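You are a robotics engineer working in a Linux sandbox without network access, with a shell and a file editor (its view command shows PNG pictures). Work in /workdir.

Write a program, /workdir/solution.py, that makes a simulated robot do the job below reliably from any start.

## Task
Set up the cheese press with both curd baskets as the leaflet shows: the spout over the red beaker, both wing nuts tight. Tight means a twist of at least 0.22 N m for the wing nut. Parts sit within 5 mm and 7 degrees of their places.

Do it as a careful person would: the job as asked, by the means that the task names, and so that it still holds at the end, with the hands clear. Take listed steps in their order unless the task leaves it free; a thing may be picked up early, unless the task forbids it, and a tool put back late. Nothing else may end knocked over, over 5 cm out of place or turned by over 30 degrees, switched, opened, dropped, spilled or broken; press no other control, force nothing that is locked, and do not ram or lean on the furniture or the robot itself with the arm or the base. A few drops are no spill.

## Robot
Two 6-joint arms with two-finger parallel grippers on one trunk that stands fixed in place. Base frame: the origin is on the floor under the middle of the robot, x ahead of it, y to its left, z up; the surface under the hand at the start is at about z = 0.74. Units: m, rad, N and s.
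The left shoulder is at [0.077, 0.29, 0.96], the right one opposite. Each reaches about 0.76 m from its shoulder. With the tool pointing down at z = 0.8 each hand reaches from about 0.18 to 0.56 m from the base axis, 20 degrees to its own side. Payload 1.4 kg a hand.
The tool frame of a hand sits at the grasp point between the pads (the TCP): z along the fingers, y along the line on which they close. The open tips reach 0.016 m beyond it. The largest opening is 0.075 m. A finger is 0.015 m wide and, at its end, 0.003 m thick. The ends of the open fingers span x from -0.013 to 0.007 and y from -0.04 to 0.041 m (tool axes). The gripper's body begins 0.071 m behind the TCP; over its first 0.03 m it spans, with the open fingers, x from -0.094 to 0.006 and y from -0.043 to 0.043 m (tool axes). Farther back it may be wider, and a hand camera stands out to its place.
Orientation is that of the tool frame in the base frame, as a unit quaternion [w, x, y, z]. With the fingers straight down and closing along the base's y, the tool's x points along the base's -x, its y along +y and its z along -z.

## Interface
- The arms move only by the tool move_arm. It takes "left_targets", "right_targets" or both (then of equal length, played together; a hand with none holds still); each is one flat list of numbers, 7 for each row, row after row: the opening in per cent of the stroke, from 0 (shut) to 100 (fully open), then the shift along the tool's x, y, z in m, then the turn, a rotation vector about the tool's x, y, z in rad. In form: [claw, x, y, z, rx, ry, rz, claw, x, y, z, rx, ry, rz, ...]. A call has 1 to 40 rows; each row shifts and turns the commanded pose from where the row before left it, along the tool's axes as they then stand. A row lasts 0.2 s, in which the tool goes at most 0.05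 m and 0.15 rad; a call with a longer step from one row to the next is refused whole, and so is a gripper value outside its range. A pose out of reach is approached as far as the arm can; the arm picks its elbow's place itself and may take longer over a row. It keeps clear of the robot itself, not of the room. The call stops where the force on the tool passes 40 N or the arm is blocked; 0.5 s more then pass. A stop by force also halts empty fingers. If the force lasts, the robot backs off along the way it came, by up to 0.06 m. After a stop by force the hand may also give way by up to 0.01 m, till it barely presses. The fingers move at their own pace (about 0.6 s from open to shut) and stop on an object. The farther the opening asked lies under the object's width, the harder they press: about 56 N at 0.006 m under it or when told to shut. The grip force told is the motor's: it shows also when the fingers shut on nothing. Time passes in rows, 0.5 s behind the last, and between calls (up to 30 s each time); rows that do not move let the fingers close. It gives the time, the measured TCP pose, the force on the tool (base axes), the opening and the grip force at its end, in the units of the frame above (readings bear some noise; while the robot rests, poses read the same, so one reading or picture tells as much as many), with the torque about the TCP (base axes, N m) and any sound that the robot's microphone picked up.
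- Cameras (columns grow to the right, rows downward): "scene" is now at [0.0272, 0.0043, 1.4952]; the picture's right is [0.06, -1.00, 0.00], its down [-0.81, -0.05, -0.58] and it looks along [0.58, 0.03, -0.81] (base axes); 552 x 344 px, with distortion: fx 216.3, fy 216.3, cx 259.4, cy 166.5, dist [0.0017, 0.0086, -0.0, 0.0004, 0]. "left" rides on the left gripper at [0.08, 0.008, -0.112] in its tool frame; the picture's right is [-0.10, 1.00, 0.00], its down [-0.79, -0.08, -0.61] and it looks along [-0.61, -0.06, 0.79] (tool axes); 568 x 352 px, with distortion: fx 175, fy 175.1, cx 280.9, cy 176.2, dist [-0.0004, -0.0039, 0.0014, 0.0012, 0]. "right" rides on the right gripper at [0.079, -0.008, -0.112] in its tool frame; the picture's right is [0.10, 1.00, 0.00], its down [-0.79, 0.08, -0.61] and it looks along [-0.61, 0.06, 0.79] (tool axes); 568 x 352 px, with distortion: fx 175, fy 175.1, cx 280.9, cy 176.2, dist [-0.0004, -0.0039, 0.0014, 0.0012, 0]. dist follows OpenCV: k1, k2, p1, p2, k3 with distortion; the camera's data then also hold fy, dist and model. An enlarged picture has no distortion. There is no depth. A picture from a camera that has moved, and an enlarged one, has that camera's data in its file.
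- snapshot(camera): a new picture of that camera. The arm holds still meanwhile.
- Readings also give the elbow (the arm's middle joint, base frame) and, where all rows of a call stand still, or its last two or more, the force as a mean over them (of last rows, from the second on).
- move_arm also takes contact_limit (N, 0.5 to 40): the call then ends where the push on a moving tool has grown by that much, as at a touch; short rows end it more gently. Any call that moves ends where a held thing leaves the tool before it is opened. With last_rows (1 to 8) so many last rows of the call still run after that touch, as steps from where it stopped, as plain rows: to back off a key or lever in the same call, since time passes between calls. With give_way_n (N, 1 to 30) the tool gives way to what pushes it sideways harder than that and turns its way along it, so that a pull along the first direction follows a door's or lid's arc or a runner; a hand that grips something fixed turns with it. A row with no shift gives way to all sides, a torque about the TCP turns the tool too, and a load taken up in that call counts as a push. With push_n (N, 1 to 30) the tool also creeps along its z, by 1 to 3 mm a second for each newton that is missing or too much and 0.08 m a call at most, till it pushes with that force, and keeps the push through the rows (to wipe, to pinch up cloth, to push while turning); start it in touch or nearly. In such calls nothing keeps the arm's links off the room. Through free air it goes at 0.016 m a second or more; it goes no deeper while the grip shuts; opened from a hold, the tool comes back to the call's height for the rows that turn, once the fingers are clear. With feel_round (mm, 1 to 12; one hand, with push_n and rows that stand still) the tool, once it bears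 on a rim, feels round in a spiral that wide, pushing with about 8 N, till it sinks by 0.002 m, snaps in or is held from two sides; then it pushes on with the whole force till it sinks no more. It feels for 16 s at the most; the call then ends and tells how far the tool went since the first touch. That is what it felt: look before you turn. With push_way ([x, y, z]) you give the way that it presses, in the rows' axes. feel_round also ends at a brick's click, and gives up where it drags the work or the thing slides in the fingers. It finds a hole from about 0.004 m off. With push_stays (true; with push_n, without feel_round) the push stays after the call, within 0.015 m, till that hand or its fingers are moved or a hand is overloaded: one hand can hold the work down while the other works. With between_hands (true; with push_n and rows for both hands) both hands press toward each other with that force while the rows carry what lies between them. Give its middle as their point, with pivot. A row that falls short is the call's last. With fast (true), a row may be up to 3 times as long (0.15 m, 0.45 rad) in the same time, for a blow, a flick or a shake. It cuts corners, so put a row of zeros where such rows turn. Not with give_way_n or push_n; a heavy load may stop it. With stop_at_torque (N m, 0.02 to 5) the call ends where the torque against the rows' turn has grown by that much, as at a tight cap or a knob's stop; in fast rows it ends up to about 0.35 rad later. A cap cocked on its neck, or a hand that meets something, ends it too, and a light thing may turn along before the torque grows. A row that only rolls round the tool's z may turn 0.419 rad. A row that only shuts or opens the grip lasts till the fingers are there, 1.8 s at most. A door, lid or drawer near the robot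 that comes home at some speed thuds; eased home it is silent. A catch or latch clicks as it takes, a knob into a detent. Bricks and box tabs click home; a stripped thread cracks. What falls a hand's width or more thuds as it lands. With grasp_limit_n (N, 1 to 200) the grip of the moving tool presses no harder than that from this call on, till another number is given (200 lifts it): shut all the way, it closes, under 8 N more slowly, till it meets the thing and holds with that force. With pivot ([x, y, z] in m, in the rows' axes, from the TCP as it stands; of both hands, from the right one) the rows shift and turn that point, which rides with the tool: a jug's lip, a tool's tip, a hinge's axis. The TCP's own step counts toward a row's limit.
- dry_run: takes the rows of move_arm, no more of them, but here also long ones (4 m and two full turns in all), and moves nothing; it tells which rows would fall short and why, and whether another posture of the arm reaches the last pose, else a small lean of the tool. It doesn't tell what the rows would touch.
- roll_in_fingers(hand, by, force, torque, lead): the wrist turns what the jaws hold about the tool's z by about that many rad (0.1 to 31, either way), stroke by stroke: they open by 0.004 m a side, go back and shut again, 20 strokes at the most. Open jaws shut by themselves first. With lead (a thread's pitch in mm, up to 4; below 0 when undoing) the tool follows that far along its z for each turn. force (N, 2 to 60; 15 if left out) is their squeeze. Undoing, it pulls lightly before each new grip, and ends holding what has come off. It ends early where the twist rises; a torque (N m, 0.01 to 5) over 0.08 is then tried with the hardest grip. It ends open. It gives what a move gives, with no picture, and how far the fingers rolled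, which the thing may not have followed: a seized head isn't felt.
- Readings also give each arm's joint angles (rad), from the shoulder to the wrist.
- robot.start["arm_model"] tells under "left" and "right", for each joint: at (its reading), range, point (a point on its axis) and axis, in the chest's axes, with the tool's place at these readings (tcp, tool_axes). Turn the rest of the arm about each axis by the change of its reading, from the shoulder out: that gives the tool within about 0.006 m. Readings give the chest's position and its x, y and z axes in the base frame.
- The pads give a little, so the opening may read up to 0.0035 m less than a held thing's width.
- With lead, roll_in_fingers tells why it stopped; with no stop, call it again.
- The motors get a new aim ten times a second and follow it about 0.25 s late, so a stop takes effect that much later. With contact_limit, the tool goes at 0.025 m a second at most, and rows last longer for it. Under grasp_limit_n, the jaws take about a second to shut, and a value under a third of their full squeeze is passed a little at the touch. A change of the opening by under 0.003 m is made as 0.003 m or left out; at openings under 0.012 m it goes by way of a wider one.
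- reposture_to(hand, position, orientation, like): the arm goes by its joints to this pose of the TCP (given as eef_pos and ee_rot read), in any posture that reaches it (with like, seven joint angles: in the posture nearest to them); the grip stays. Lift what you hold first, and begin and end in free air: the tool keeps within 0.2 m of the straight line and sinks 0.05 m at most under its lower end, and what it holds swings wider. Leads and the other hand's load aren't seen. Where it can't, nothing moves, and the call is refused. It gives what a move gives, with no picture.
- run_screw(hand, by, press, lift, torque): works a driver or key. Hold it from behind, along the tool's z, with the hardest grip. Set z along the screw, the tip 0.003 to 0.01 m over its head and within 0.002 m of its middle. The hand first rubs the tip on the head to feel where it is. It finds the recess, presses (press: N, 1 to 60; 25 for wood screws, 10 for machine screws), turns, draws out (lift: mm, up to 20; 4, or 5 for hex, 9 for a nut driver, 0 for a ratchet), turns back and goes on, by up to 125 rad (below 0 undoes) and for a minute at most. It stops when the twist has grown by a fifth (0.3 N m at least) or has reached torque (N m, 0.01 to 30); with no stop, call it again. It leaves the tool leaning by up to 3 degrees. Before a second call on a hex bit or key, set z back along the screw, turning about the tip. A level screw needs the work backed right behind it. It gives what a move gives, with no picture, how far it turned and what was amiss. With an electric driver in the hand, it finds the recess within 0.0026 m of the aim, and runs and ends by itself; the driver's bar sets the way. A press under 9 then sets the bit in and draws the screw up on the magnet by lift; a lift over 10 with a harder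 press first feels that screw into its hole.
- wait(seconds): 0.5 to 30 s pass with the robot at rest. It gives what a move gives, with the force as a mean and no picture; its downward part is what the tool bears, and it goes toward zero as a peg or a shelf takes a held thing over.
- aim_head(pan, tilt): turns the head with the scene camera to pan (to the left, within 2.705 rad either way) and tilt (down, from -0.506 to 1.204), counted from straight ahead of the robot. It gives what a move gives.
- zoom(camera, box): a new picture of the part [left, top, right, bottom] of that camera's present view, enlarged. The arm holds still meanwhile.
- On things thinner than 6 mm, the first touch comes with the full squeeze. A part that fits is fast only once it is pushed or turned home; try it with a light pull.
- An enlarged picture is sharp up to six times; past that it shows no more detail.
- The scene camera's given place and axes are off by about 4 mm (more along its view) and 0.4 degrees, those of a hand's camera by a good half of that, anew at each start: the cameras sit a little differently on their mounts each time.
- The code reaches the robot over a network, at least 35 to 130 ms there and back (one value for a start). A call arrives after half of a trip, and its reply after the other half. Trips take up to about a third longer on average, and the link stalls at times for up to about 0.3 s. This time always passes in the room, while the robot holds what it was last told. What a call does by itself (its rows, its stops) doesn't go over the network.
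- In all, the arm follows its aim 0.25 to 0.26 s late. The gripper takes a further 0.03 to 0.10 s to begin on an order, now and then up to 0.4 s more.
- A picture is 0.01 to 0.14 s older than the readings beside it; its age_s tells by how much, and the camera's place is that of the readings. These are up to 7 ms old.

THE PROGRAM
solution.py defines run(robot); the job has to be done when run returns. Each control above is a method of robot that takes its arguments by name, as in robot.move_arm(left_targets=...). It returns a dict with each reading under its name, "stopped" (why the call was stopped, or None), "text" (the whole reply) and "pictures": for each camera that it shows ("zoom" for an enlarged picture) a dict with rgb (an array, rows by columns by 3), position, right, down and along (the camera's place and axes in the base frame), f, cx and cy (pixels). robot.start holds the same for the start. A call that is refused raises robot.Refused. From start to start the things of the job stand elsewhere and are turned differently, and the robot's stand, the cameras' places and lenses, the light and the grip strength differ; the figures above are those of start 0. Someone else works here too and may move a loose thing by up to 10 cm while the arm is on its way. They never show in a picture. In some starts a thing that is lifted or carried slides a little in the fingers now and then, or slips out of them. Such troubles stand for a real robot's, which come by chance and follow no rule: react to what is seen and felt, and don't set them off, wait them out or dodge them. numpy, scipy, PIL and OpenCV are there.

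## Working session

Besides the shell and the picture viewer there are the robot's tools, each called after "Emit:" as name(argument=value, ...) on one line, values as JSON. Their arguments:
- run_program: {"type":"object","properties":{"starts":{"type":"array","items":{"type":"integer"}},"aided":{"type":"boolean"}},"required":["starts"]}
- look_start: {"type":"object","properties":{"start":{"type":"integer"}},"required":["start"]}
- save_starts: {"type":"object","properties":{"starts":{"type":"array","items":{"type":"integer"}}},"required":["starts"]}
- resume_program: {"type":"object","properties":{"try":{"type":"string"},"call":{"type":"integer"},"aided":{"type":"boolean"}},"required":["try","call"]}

Start 0 reads:
clock: 0.0
left_eef_pos: [0.3023, 0.1404, 0.9997]
left_ee_rot: [0.0, 0.001, 1.0, -0.003]
left_force: [-1.2, 0.7, 0.7]
left_moment: [0.0, -0.01, 0.03]
left_width: 0.075
left_grasp_force: 0.0
left_joint angles: [0.506, 0.213, 0.0, 1.51, 1.414, 1.566, 0.504]
left_elbow: [0.1259, 0.263, 1.218]
right_eef_pos: [0.2561, -0.0917, 1.0073]
right_ee_rot: [-0.001, -0.002, 1.0, 0.003]
right_force: [0.5, -0.4, 0.4]
right_moment: [0.02, 0.03, -0.03]
right_width: 0.075
right_grasp_force: 0.1
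right_joint angles: [0.712, 0.178, 0.0, 1.524, 1.438, 1.566, 0.709]
right_elbow: [0.1108, -0.2561, 1.22]
chest position: [-0.0001, 0.0, 0.96]
chest axes: [[1.0, 0.0004, 0.0], [-0.0004, 1.0, 0.0], [0.0, 0.0, 1.0]]
head pan, tilt: [0.059, 0.951]
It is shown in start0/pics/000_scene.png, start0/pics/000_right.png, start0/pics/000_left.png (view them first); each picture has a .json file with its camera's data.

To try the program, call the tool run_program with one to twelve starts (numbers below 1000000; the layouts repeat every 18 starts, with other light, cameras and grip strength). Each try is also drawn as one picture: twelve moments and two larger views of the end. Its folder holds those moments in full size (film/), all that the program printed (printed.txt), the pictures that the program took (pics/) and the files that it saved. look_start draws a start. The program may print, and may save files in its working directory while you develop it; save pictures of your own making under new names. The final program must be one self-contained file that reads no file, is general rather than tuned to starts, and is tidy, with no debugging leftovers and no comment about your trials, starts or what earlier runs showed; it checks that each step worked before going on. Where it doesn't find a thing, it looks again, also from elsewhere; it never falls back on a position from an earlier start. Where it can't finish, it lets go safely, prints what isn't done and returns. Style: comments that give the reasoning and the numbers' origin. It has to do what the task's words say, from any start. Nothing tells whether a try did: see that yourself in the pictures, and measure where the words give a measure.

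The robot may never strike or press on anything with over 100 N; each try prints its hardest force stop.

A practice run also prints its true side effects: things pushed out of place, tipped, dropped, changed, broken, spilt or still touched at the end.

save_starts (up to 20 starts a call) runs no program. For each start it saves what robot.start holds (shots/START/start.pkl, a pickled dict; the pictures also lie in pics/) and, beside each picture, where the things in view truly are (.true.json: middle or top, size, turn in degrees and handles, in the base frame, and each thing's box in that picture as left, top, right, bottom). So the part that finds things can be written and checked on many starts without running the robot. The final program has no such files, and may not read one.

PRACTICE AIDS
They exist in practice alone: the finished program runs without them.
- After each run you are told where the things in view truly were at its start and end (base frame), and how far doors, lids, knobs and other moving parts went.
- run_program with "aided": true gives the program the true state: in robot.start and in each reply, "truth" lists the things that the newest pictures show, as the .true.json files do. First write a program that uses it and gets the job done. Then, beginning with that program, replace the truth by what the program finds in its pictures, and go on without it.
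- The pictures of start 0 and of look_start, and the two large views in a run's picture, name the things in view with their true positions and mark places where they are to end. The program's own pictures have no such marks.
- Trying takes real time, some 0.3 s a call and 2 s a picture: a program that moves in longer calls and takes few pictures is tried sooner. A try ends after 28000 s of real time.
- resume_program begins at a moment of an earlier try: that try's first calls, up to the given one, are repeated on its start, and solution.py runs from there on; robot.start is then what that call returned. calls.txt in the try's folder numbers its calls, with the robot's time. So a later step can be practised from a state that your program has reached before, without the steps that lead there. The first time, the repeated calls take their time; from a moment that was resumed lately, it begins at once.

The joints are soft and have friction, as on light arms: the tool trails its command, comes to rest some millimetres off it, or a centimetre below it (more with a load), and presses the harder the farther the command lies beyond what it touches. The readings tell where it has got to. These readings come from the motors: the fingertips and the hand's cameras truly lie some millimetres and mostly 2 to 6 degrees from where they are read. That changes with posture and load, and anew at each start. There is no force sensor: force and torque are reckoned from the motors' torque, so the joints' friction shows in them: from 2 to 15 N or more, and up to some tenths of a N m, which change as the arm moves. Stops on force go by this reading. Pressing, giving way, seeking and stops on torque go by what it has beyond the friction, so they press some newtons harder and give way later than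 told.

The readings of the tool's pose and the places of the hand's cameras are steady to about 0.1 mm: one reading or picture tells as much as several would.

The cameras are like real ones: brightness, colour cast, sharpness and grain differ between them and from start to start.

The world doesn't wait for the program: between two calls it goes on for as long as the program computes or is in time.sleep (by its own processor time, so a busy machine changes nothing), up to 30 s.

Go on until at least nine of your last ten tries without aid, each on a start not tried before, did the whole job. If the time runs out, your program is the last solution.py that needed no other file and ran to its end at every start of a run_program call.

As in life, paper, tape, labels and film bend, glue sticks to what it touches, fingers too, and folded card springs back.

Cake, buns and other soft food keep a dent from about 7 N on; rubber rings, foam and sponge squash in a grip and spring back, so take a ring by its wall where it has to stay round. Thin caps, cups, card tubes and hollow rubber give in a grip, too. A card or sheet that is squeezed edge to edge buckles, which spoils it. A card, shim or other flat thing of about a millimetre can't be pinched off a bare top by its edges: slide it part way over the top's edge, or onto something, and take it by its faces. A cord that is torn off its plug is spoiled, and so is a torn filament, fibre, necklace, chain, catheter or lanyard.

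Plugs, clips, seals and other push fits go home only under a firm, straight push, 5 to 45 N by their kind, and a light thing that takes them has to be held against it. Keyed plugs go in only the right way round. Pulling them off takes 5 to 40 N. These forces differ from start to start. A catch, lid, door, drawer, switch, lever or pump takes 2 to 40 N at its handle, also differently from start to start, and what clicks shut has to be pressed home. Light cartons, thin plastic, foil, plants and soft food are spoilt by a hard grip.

```bash
cd /workdir; ls -laR . | head -50; cat start0/pics/*.json; nproc; free -g; python3 -V
```

```text
.:
total 16
drwxr-xr-x  4 agent agent 4096 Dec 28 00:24 .
drwxr-xr-x 22 root  root  4096 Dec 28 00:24 ..
drwxr-xr-x  2 agent agent 4096 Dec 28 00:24 pics
drwxr-xr-x  3 agent agent 4096 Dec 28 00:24 start0

./pics:
total 8
drwxr-xr-x 2 agent agent 4096 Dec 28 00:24 .
drwxr-xr-x 4 agent agent 4096 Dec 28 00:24 ..

./start0:
total 12
drwxr-xr-x 3 agent agent 4096 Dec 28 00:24 .
drwxr-xr-x 4 agent agent 4096 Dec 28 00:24 ..
drwxr-xr-x 2 agent agent 4096 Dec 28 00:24 pics

./start0/pics:
total 888
drwxr-xr-x 2 agent agent   4096 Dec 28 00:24 .
drwxr-xr-x 3 agent agent   4096 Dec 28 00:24 ..
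-rw-r--r-- 1 agent agent    278 Jan  1  1970 000_left.json
-rw-r--r-- 1 agent agent 297279 Jan  1  1970 000_left.png
-rw-r--r-- 1 agent agent    278 Jan  1  1970 000_right.json
-rw-r--r-- 1 agent agent 332422 Jan  1  1970 000_right.png
-rw-r--r-- 1 agent agent    270 Jan  1  1970 000_scene.json
-rw-r--r-- 1 agent agent 252658 Jan  1  1970 000_scene.png
{"position": [0.2238, 0.1496, 1.1117], "right": [0.0966, 0.9953, -0.0073], "down": [0.7866, -0.0718, 0.6133], "along": [0.6098, -0.065, -0.7898], "f": 175.0, "cx": 280.9, "cy": 176.2, "fy": 175.1, "dist": [-0.0004, -0.0039, 0.0014, 0.0012, 0], "model": "radial", "age_s": 0.047}{"position": [0.1764, -0.1001, 1.1194], "right": [-0.1024, 0.9948, 0.0051], "down": [0.7879, 0.0781, 0.6108], "along": [0.6071, 0.0666, -0.7918], "f": 175.0, "cx": 280.9, "cy": 176.2, "fy": 175.1, "dist": [-0.0004, -0.0039, 0.0014, 0.0012, 0], "model": "radial", "age_s": 0.023}{"position": [0.0272, 0.0043, 1.4952], "right": [0.0594, -0.9982, 0.0], "down": [-0.8132, -0.0484, -0.58], "along": [0.579, 0.0344, -0.8146], "f": 216.3, "cx": 259.4, "cy": 166.5, "fy": 216.3, "dist": [0.0017, 0.0086, -0.0, 0.0004, 0], "model": "radial", "age_s": 0.044}2
               total        used        free      shared  buff/cache   available
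Mem:               3           0           3           0           0           3
Swap:              0           0           0
Python 3.13.15
```

View /workdir/start0/pics/000_scene.png

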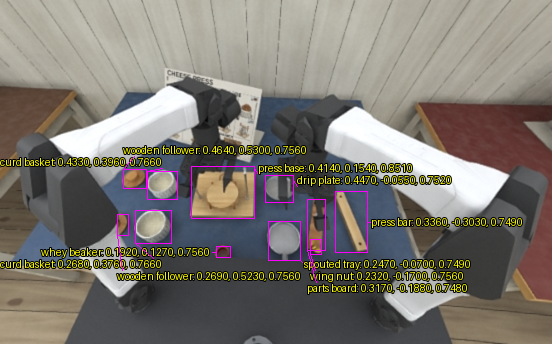

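View /workdir/start0/pics/000_right.png

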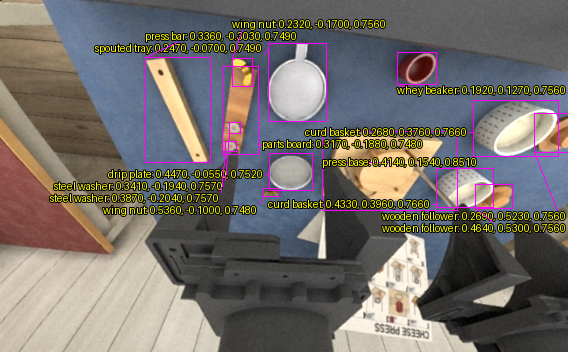

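View /workdir/start0/pics/000_left.png

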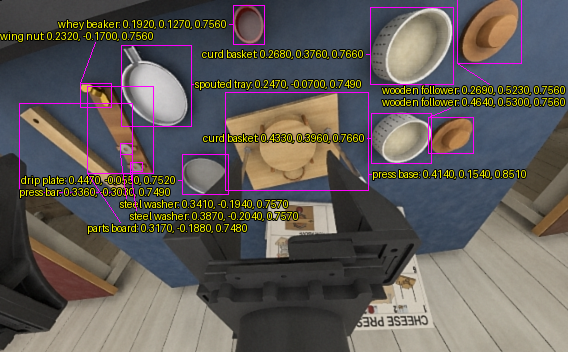

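Emit:
save_starts(starts=[0,1,2,3,4,5,6,7,8,9,10,11,12,13,14,15,16,17])

```text
shots/0: start.pkl, pics/000_scene.true.json, pics/000_right.true.json, pics/000_left.true.json
shots/1: start.pkl, pics/000_scene.true.json, pics/000_right.true.json, pics/000_left.true.json
shots/2: start.pkl, pics/000_scene.true.json, pics/000_right.true.json, pics/000_left.true.json
shots/3: start.pkl, pics/000_scene.true.json, pics/000_right.true.json, pics/000_left.true.json
shots/4: start.pkl, pics/000_scene.true.json, pics/000_right.true.json, pics/000_left.true.json
shots/5: start.pkl, pics/000_scene.true.json, pics/000_right.true.json, pics/000_left.true.json
shots/6: start.pkl, pics/000_scene.true.json, pics/000_right.true.json, pics/000_left.true.json
shots/7: start.pkl, pics/000_scene.true.json, pics/000_right.true.json, pics/000_left.true.json
shots/8: start.pkl, pics/000_scene.true.json, pics/000_right.true.json, pics/000_left.true.json
shots/9: start.pkl, pics/000_scene.true.json, pics/000_right.true.json, pics/000_left.true.json
shots/10: start.pkl, pics/000_scene.true.json, pics/000_right.true.json, pics/000_left.true.json
shots/11: start.pkl, pics/000_scene.true.json, pics/000_right.true.json, pics/000_left.true.json
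shots/12: start.pkl, pics/000_scene.true.json, pics/000_right.true.json, pics/000_left.true.json
shots/13: start.pkl, pics/000_scene.true.json, pics/000_right.true.json, pics/000_left.true.json
shots/14: start.pkl, pics/000_scene.true.json, pics/000_right.true.json, pics/000_left.true.json
shots/15: start.pkl, pics/000_scene.true.json, pics/000_right.true.json, pics/000_left.true.json
shots/16: start.pkl, pics/000_scene.true.json, pics/000_right.true.json, pics/000_left.true.json
shots/17: start.pkl, pics/000_scene.true.json, pics/000_right.true.json, pics/000_left.true.json
```

Emit:
look_start(start=1)

```text
clock: 0.0
left_eef_pos: [0.2818, 0.4332, 0.9711]
left_ee_rot: [-0.006, 0.0, 1.0, 0.004]
left_force: [-0.3, -0.2, 0.4]
left_moment: [0.04, 0.03, 0.01]
left_width: 0.075
left_grasp_force: 0.1
left_joint angles: [-0.457, 0.103, 0.0, 1.756, 1.29, 1.585, -0.457]
left_elbow: [0.1018, 0.321, 1.2229]
right_eef_pos: [0.2366, -0.4893, 0.9733]
right_ee_rot: [0.0, 0.001, 1.0, -0.006]
right_force: [-0.5, -0.5, 0.6]
right_moment: [-0.01, 0.0, 0.01]
right_width: 0.075
right_grasp_force: 0.1
right_joint angles: [-0.705, 0.063, 0.0, 1.787, 1.283, 1.58, -0.703]
right_elbow: [0.0879, -0.324, 1.2231]
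chest position: [-0.0001, 0.0003, 0.9599]
chest axes: [[1.0, 0.0004, 0.0], [-0.0004, 1.0, 0.0], [0.0, 0.0, 1.0]]
head pan, tilt: [0.367, 1.201]
pictures: runs/002_start1/pics/000_scene.png, runs/002_start1/pics/000_right.png, runs/002_start1/pics/000_left.png
```

```bash
cd /workdir; ls -R shots/0 runs; cat shots/0/pics/000_scene.true.json; echo; cat shots/0/pics/000_left.true.json; python3 -c "
import pickle
d=pickle.load(open('shots/0/start.pkl','rb'))
for k,v in d.items():
    if k=='pictures':
        for c,p in v.items(): print(c,{a:(b if a!='rgb' else b.shape) for a,b in p.items()})
    else: print(k,':',v)
"; pip list 2>/dev/null
```

```text
runs:
002_start1

runs/002_start1:
pics

runs/002_start1/pics:
000_left.json
000_left.png
000_right.json
000_right.png
000_scene.json
000_scene.png

shots/0:
pics
start.pkl

shots/0/pics:
000_left.json
000_left.png
000_left.true.json
000_right.json
000_right.png
000_right.true.json
000_scene.json
000_scene.png
000_scene.true.json
{"time_s": 0.0, "things": [{"name": "press base", "centre": [0.414, 0.154, 0.851], "size": [0.224, 0.188, 0.223], "yaw": 92.0, "tilt": 0, "foot_top_z": [0.74, 0.963], "box": [191, 166, 254, 218]}, {"name": "whey beaker", "centre": [0.192, 0.127, 0.756], "size": [0.044, 0.044, 0.032], "yaw": -53.0, "tilt": 0, "foot_top_z": [0.74, 0.772], "box": [216, 246, 230, 257]}, {"name": "spouted tray", "centre": [0.247, -0.07, 0.749], "size": [0.11, 0.131, 0.018], "yaw": -87.0, "tilt": 0, "foot_top_z": [0.74, 0.758], "box": [268, 221, 300, 260]}, {"name": "drip plate", "centre": [0.447, -0.055, 0.752], "size": [0.11, 0.11, 0.025], "yaw": -87.0, "tilt": 0, "foot_top_z": [0.74, 0.765], "box": [265, 175, 293, 202]}, {"name": "curd basket", "centre": [0.268, 0.376, 0.766], "size": [0.096, 0.096, 0.052], "yaw": 147.0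, "tilt": 0, "foot_top_z": [0.74, 0.792], "box": [135, 210, 171, 243]}, {"name": "wooden follower", "centre": [0.269, 0.523, 0.756], "size": [0.085, 0.085, 0.032], "yaw": 83.0, "tilt": 0, "foot_top_z": [0.74, 0.772], "box": [117, 214, 128, 235]}, {"name": "curd basket", "centre": [0.433, 0.396, 0.766], "size": [0.096, 0.096, 0.052], "yaw": 158.0, "tilt": 0, "foot_top_z": [0.74, 0.792], "box": [147, 171, 177, 199]}, {"name": "wooden follower", "centre": [0.464, 0.53, 0.756], "size": [0.085, 0.085, 0.032], "yaw": 156.0, "tilt": 0, "foot_top_z": [0.74, 0.772], "box": [123, 169, 146, 188]}, {"name": "press bar", "centre": [0.336, -0.303, 0.749], "size": [0.216, 0.034, 0.018], "yaw": 12.0, "tilt": 0, "foot_top_z": [0.74, 0.758], "box": [335, 191, 367, 252]}, {"name": "steel washer", "centre": [0.341, -0.194, 0.757], "size": [0.024, 0.024, 0.002], "yaw": -102.0, "tilt": 0, "foot_top_z": [0.756, 0.758]}, {"name": "steel washer", "centre": [0.387, -0.204, 0.757], "size": [0.024, 0.024, 0.002], "yaw": -102.0, "tilt": 0, "foot_top_z": [0.756, 0.758]}, {"name": "wing nut", "centre": [0.536, -0.1, 0.748], "size": [0.044, 0.017, 0.023], "yaw": 101.0, "tilt": 90, "foot_top_z": [0.74, 0.757]}, {"name": "wing nut", "centre": [0.232, -0.17, 0.756], "size": [0.044, 0.017, 0.023], "yaw": 33.0, "tilt": 90, "foot_top_z": [0.748, 0.765], "box": [310, 239, 321, 254]}, {"name": "parts board", "centre": [0.317, -0.188, 0.748], "size": [0.044, 0.19, 0.016], "yaw": -102.0, "tilt": 0, "foot_top_z": [0.74, 0.756], "box": [307, 199, 325, 250]}]}
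{"time_s": 0.0, "things": [{"name": "press base", "centre": [0.414, 0.154, 0.851], "size": [0.224, 0.188, 0.223], "yaw": 92.0, "tilt": 0, "foot_top_z": [0.74, 0.963], "box": [225, 92, 368, 190]}, {"name": "whey beaker", "centre": [0.192, 0.127, 0.756], "size": [0.044, 0.044, 0.032], "yaw": -53.0, "tilt": 0, "foot_top_z": [0.74, 0.772], "box": [233, 5, 264, 44]}, {"name": "spouted tray", "centre": [0.247, -0.07, 0.749], "size": [0.11, 0.131, 0.018], "yaw": -87.0, "tilt": 0, "foot_top_z": [0.74, 0.758], "box": [121, 45, 191, 126]}, {"name": "drip plate", "centre": [0.447, -0.055, 0.752], "size": [0.11, 0.11, 0.025], "yaw": -87.0, "tilt": 0, "foot_top_z": [0.74, 0.765], "box": [182, 154, 228, 194]}, {"name": "curd basket", "centre": [0.268, 0.376, 0.766], "size": [0.096, 0.096, 0.052], "yaw": 147.0, "tilt": 0, "foot_top_z": [0.74, 0.792], "box": [370, 7, 453, 84]}, {"name": "wooden follower", "centre": [0.269, 0.523, 0.756], "size": [0.085, 0.085, 0.032], "yaw": 83.0, "tilt": 0, "foot_top_z": [0.74, 0.772], "box": [457, -3, 521, 63]}, {"name": "curd basket", "centre": [0.433, 0.396, 0.766], "size": [0.096, 0.096, 0.052], "yaw": 158.0, "tilt": 0, "foot_top_z": [0.74, 0.792], "box": [371, 113, 431, 163]}, {"name": "wooden follower", "centre": [0.464, 0.53, 0.756], "size": [0.085, 0.085, 0.032], "yaw": 156.0, "tilt": 0, "foot_top_z": [0.74, 0.772], "box": [428, 117, 473, 153]}, {"name": "press bar", "centre": [0.336, -0.303, 0.749], "size": [0.216, 0.034, 0.018], "yaw": 12.0, "tilt": 0, "foot_top_z": [0.74, 0.758], "box": [19, 103, 132, 192]}, {"name": "steel washer", "centre": [0.341, -0.194, 0.757], "size": [0.024, 0.024, 0.002], "yaw": -102.0, "tilt": 0, "foot_top_z": [0.756, 0.758], "box": [120, 143, 132, 154]}, {"name": "steel washer", "centre": [0.387, -0.204, 0.757], "size":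 [0.024, 0.024, 0.002], "yaw": -102.0, "tilt": 0, "foot_top_z": [0.756, 0.758], "box": [130, 162, 142, 171]}, {"name": "wing nut", "centre": [0.536, -0.1, 0.748], "size": [0.044, 0.017, 0.023], "yaw": 101.0, "tilt": 90, "foot_top_z": [0.74, 0.757]}, {"name": "wing nut", "centre": [0.232, -0.17, 0.756], "size": [0.044, 0.017, 0.023], "yaw": 33.0, "tilt": 90, "foot_top_z": [0.748, 0.765], "box": [80, 83, 111, 107]}, {"name": "parts board", "centre": [0.317, -0.188, 0.748], "size": [0.044, 0.19, 0.016], "yaw": -102.0, "tilt": 0, "foot_top_z": [0.74, 0.756], "box": [87, 86, 153, 173]}]}stopped : None
text : clock: 0.0
left_eef_pos: [0.3023, 0.1404, 0.9997]
left_ee_rot: [0.0, 0.001, 1.0, -0.003]
left_force: [-1.2, 0.7, 0.7]
left_moment: [0.0, -0.01, 0.03]
left_width: 0.075
left_grasp_force: 0.0
left_joint angles: [0.506, 0.213, 0.0, 1.51, 1.414, 1.566, 0.504]
left_elbow: [0.1259, 0.263, 1.218]
right_eef_pos: [0.2561, -0.0917, 1.0073]
right_ee_rot: [-0.001, -0.002, 1.0, 0.003]
right_force: [0.5, -0.4, 0.4]
right_moment: [0.02, 0.03, -0.03]
right_width: 0.075
right_grasp_force: 0.1
right_joint angles: [0.712, 0.178, 0.0, 1.524, 1.438, 1.566, 0.709]
right_elbow: [0.1108, -0.2561, 1.22]
chest position: [-0.0001, 0.0, 0.96]
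chest axes: [[1.0, 0.0004, 0.0], [-0.0004, 1.0, 0.0], [0.0, 0.0, 1.0]]
head pan, tilt: [0.059, 0.951]
clock : 0.0
left_eef_pos : [0.3023, 0.1404, 0.9997]
left_ee_rot : [0.0, 0.001, 1.0, -0.003]
left_force : [-1.2, 0.7, 0.7]
left_moment : [0.0, -0.01, 0.03]
left_width : 0.075
left_grasp_force : 0.0
left_joint angles : [0.506, 0.213, 0.0, 1.51, 1.414, 1.566, 0.504]
left_elbow : [0.1259, 0.263, 1.218]
right_eef_pos : [0.2561, -0.0917, 1.0073]
right_ee_rot : [-0.001, -0.002, 1.0, 0.003]
right_force : [0.5, -0.4, 0.4]
right_moment : [0.02, 0.03, -0.03]
right_width : 0.075
right_grasp_force : 0.1
right_joint angles : [0.712, 0.178, 0.0, 1.524, 1.438, 1.566, 0.709]
right_elbow : [0.1108, -0.2561, 1.22]
chest position : [-0.0001, 0.0, 0.96]
chest axes : [[1.0, 0.0004, 0.0], [-0.0004, 1.0, 0.0], [0.0, 0.0, 1.0]]
head pan, tilt : [0.059, 0.951]
scene {'position': array([0.0272, 0.0043, 1.4952]), 'right': array([ 0.0594, -0.9982,  0.    ]), 'down': array([-0.8132, -0.0484, -0.58  ]), 'along': array([ 0.579 ,  0.0344, -0.8146]), 'f': 216.3, 'cx': 259.4, 'cy': 166.5, 'fy': 216.3, 'dist': array([ 0.0017,  0.0086, -0.    ,  0.0004,  0.    ]), 'model': 'radial', 'age_s': 0.044, 'rgb': (344, 552, 3)}
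right {'position': array([ 0.1764, -0.1001,  1.1194]), 'right': array([-0.1024,  0.9948,  0.0051]), 'down': array([0.7879, 0.0781, 0.6108]), 'along': array([ 0.6071,  0.0666, -0.7918]), 'f': 175.0, 'cx': 280.9, 'cy': 176.2, 'fy': 175.1, 'dist': array([-0.0004, -0.0039,  0.0014,  0.0012,  0.    ]), 'model': 'radial', 'age_s': 0.023, 'rgb': (352, 568, 3)}
left {'position': array([0.2238, 0.1496, 1.1117]), 'right': array([ 0.0966,  0.9953, -0.0073]), 'down': array([ 0.7866, -0.0718,  0.6133]), 'along': array([ 0.6098, -0.065 , -0.7898]), 'f': 175.0, 'cx': 280.9, 'cy': 176.2, 'fy': 175.1, 'dist': array([-0.0004, -0.0039,  0.0014,  0.0012,  0.    ]), 'model': 'radial', 'age_s': 0.047, 'rgb': (352, 568, 3)}
arm_model : {'left': {'at': [0.50632, 0.21328, 0.0, 1.51041, 1.41459, 1.56573, 0.50475], 'range': [[-2.58309, 3.01942], [-1.53589, 2.05949], [0.0, 0.0], [0.03491, 3.05433], [-1.53589, 1.53589], [0.03491, 3.10669], [-2.05949, 2.05949]], 'point': [[0.06, 0.3, -0.0409], [0.0775, 0.2903, 0.0], [0.0775, 0.2903, 0.0], [0.1263, 0.2632, 0.258], [0.3461, 0.1413, 0.28], [0.3809, 0.1221, 0.2061], [0.3463, 0.141, 0.1707]], 'axis': [[0.0, 0.0, -1.0], [0.4849, 0.8746, 0.0], [0.0, 0.0, 0.0], [0.4849, 0.8746, 0.0], [0.4849, 0.8746, 0.0], [0.8746, -0.4849, 0.0033], [-0.0004, 0.0061, 1.0]], 'slides': [False, False, False, False, False, False, False], 'tcp': [0.3024, 0.1403, 0.0397], 'tool_axes': [[-1.0, 0.0016, -0.0004], [0.0016, 1.0, -0.0061], [0.0004, -0.0061, -1.0]]}, 'right': {'at': [0.7114, 0.17767, 0.0, 1.52332, 1.43815, 1.56469, 0.70913], 'range': [[-2.58309, 3.01942], [-1.53589, 2.05949], [0.0, 0.0], [0.03491, 3.05433], [-1.53589, 1.53589], [0.03491, 3.10669], [-2.05949, 2.05949]], 'point': [[0.06, -0.3, -0.0409], [0.0751, -0.2869, 0.0], [0.0751, -0.2869, 0.0], [0.1105, -0.2565, 0.2598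], [0.3004, -0.0928, 0.2875], [0.3305, -0.0669, 0.2136], [0.3005, -0.0925, 0.1782]], 'axis': [[0.0, 0.0, 1.0], [-0.6529, 0.7575, 0.0], [0.0, 0.0, 0.0], [-0.6529, 0.7575, 0.0], [-0.6529, 0.7575, 0.0], [-0.7575, -0.6529, -0.0026], [-0.002, 0.0063, -1.0]], 'slides': [False, False, False, False, False, False, False], 'tcp': [0.2562, -0.0917, 0.0473], 'tool_axes': [[-1.0, -0.0023, 0.002], [-0.0023, 1.0, 0.0063], [-0.002, 0.0063, -1.0]]}}
```

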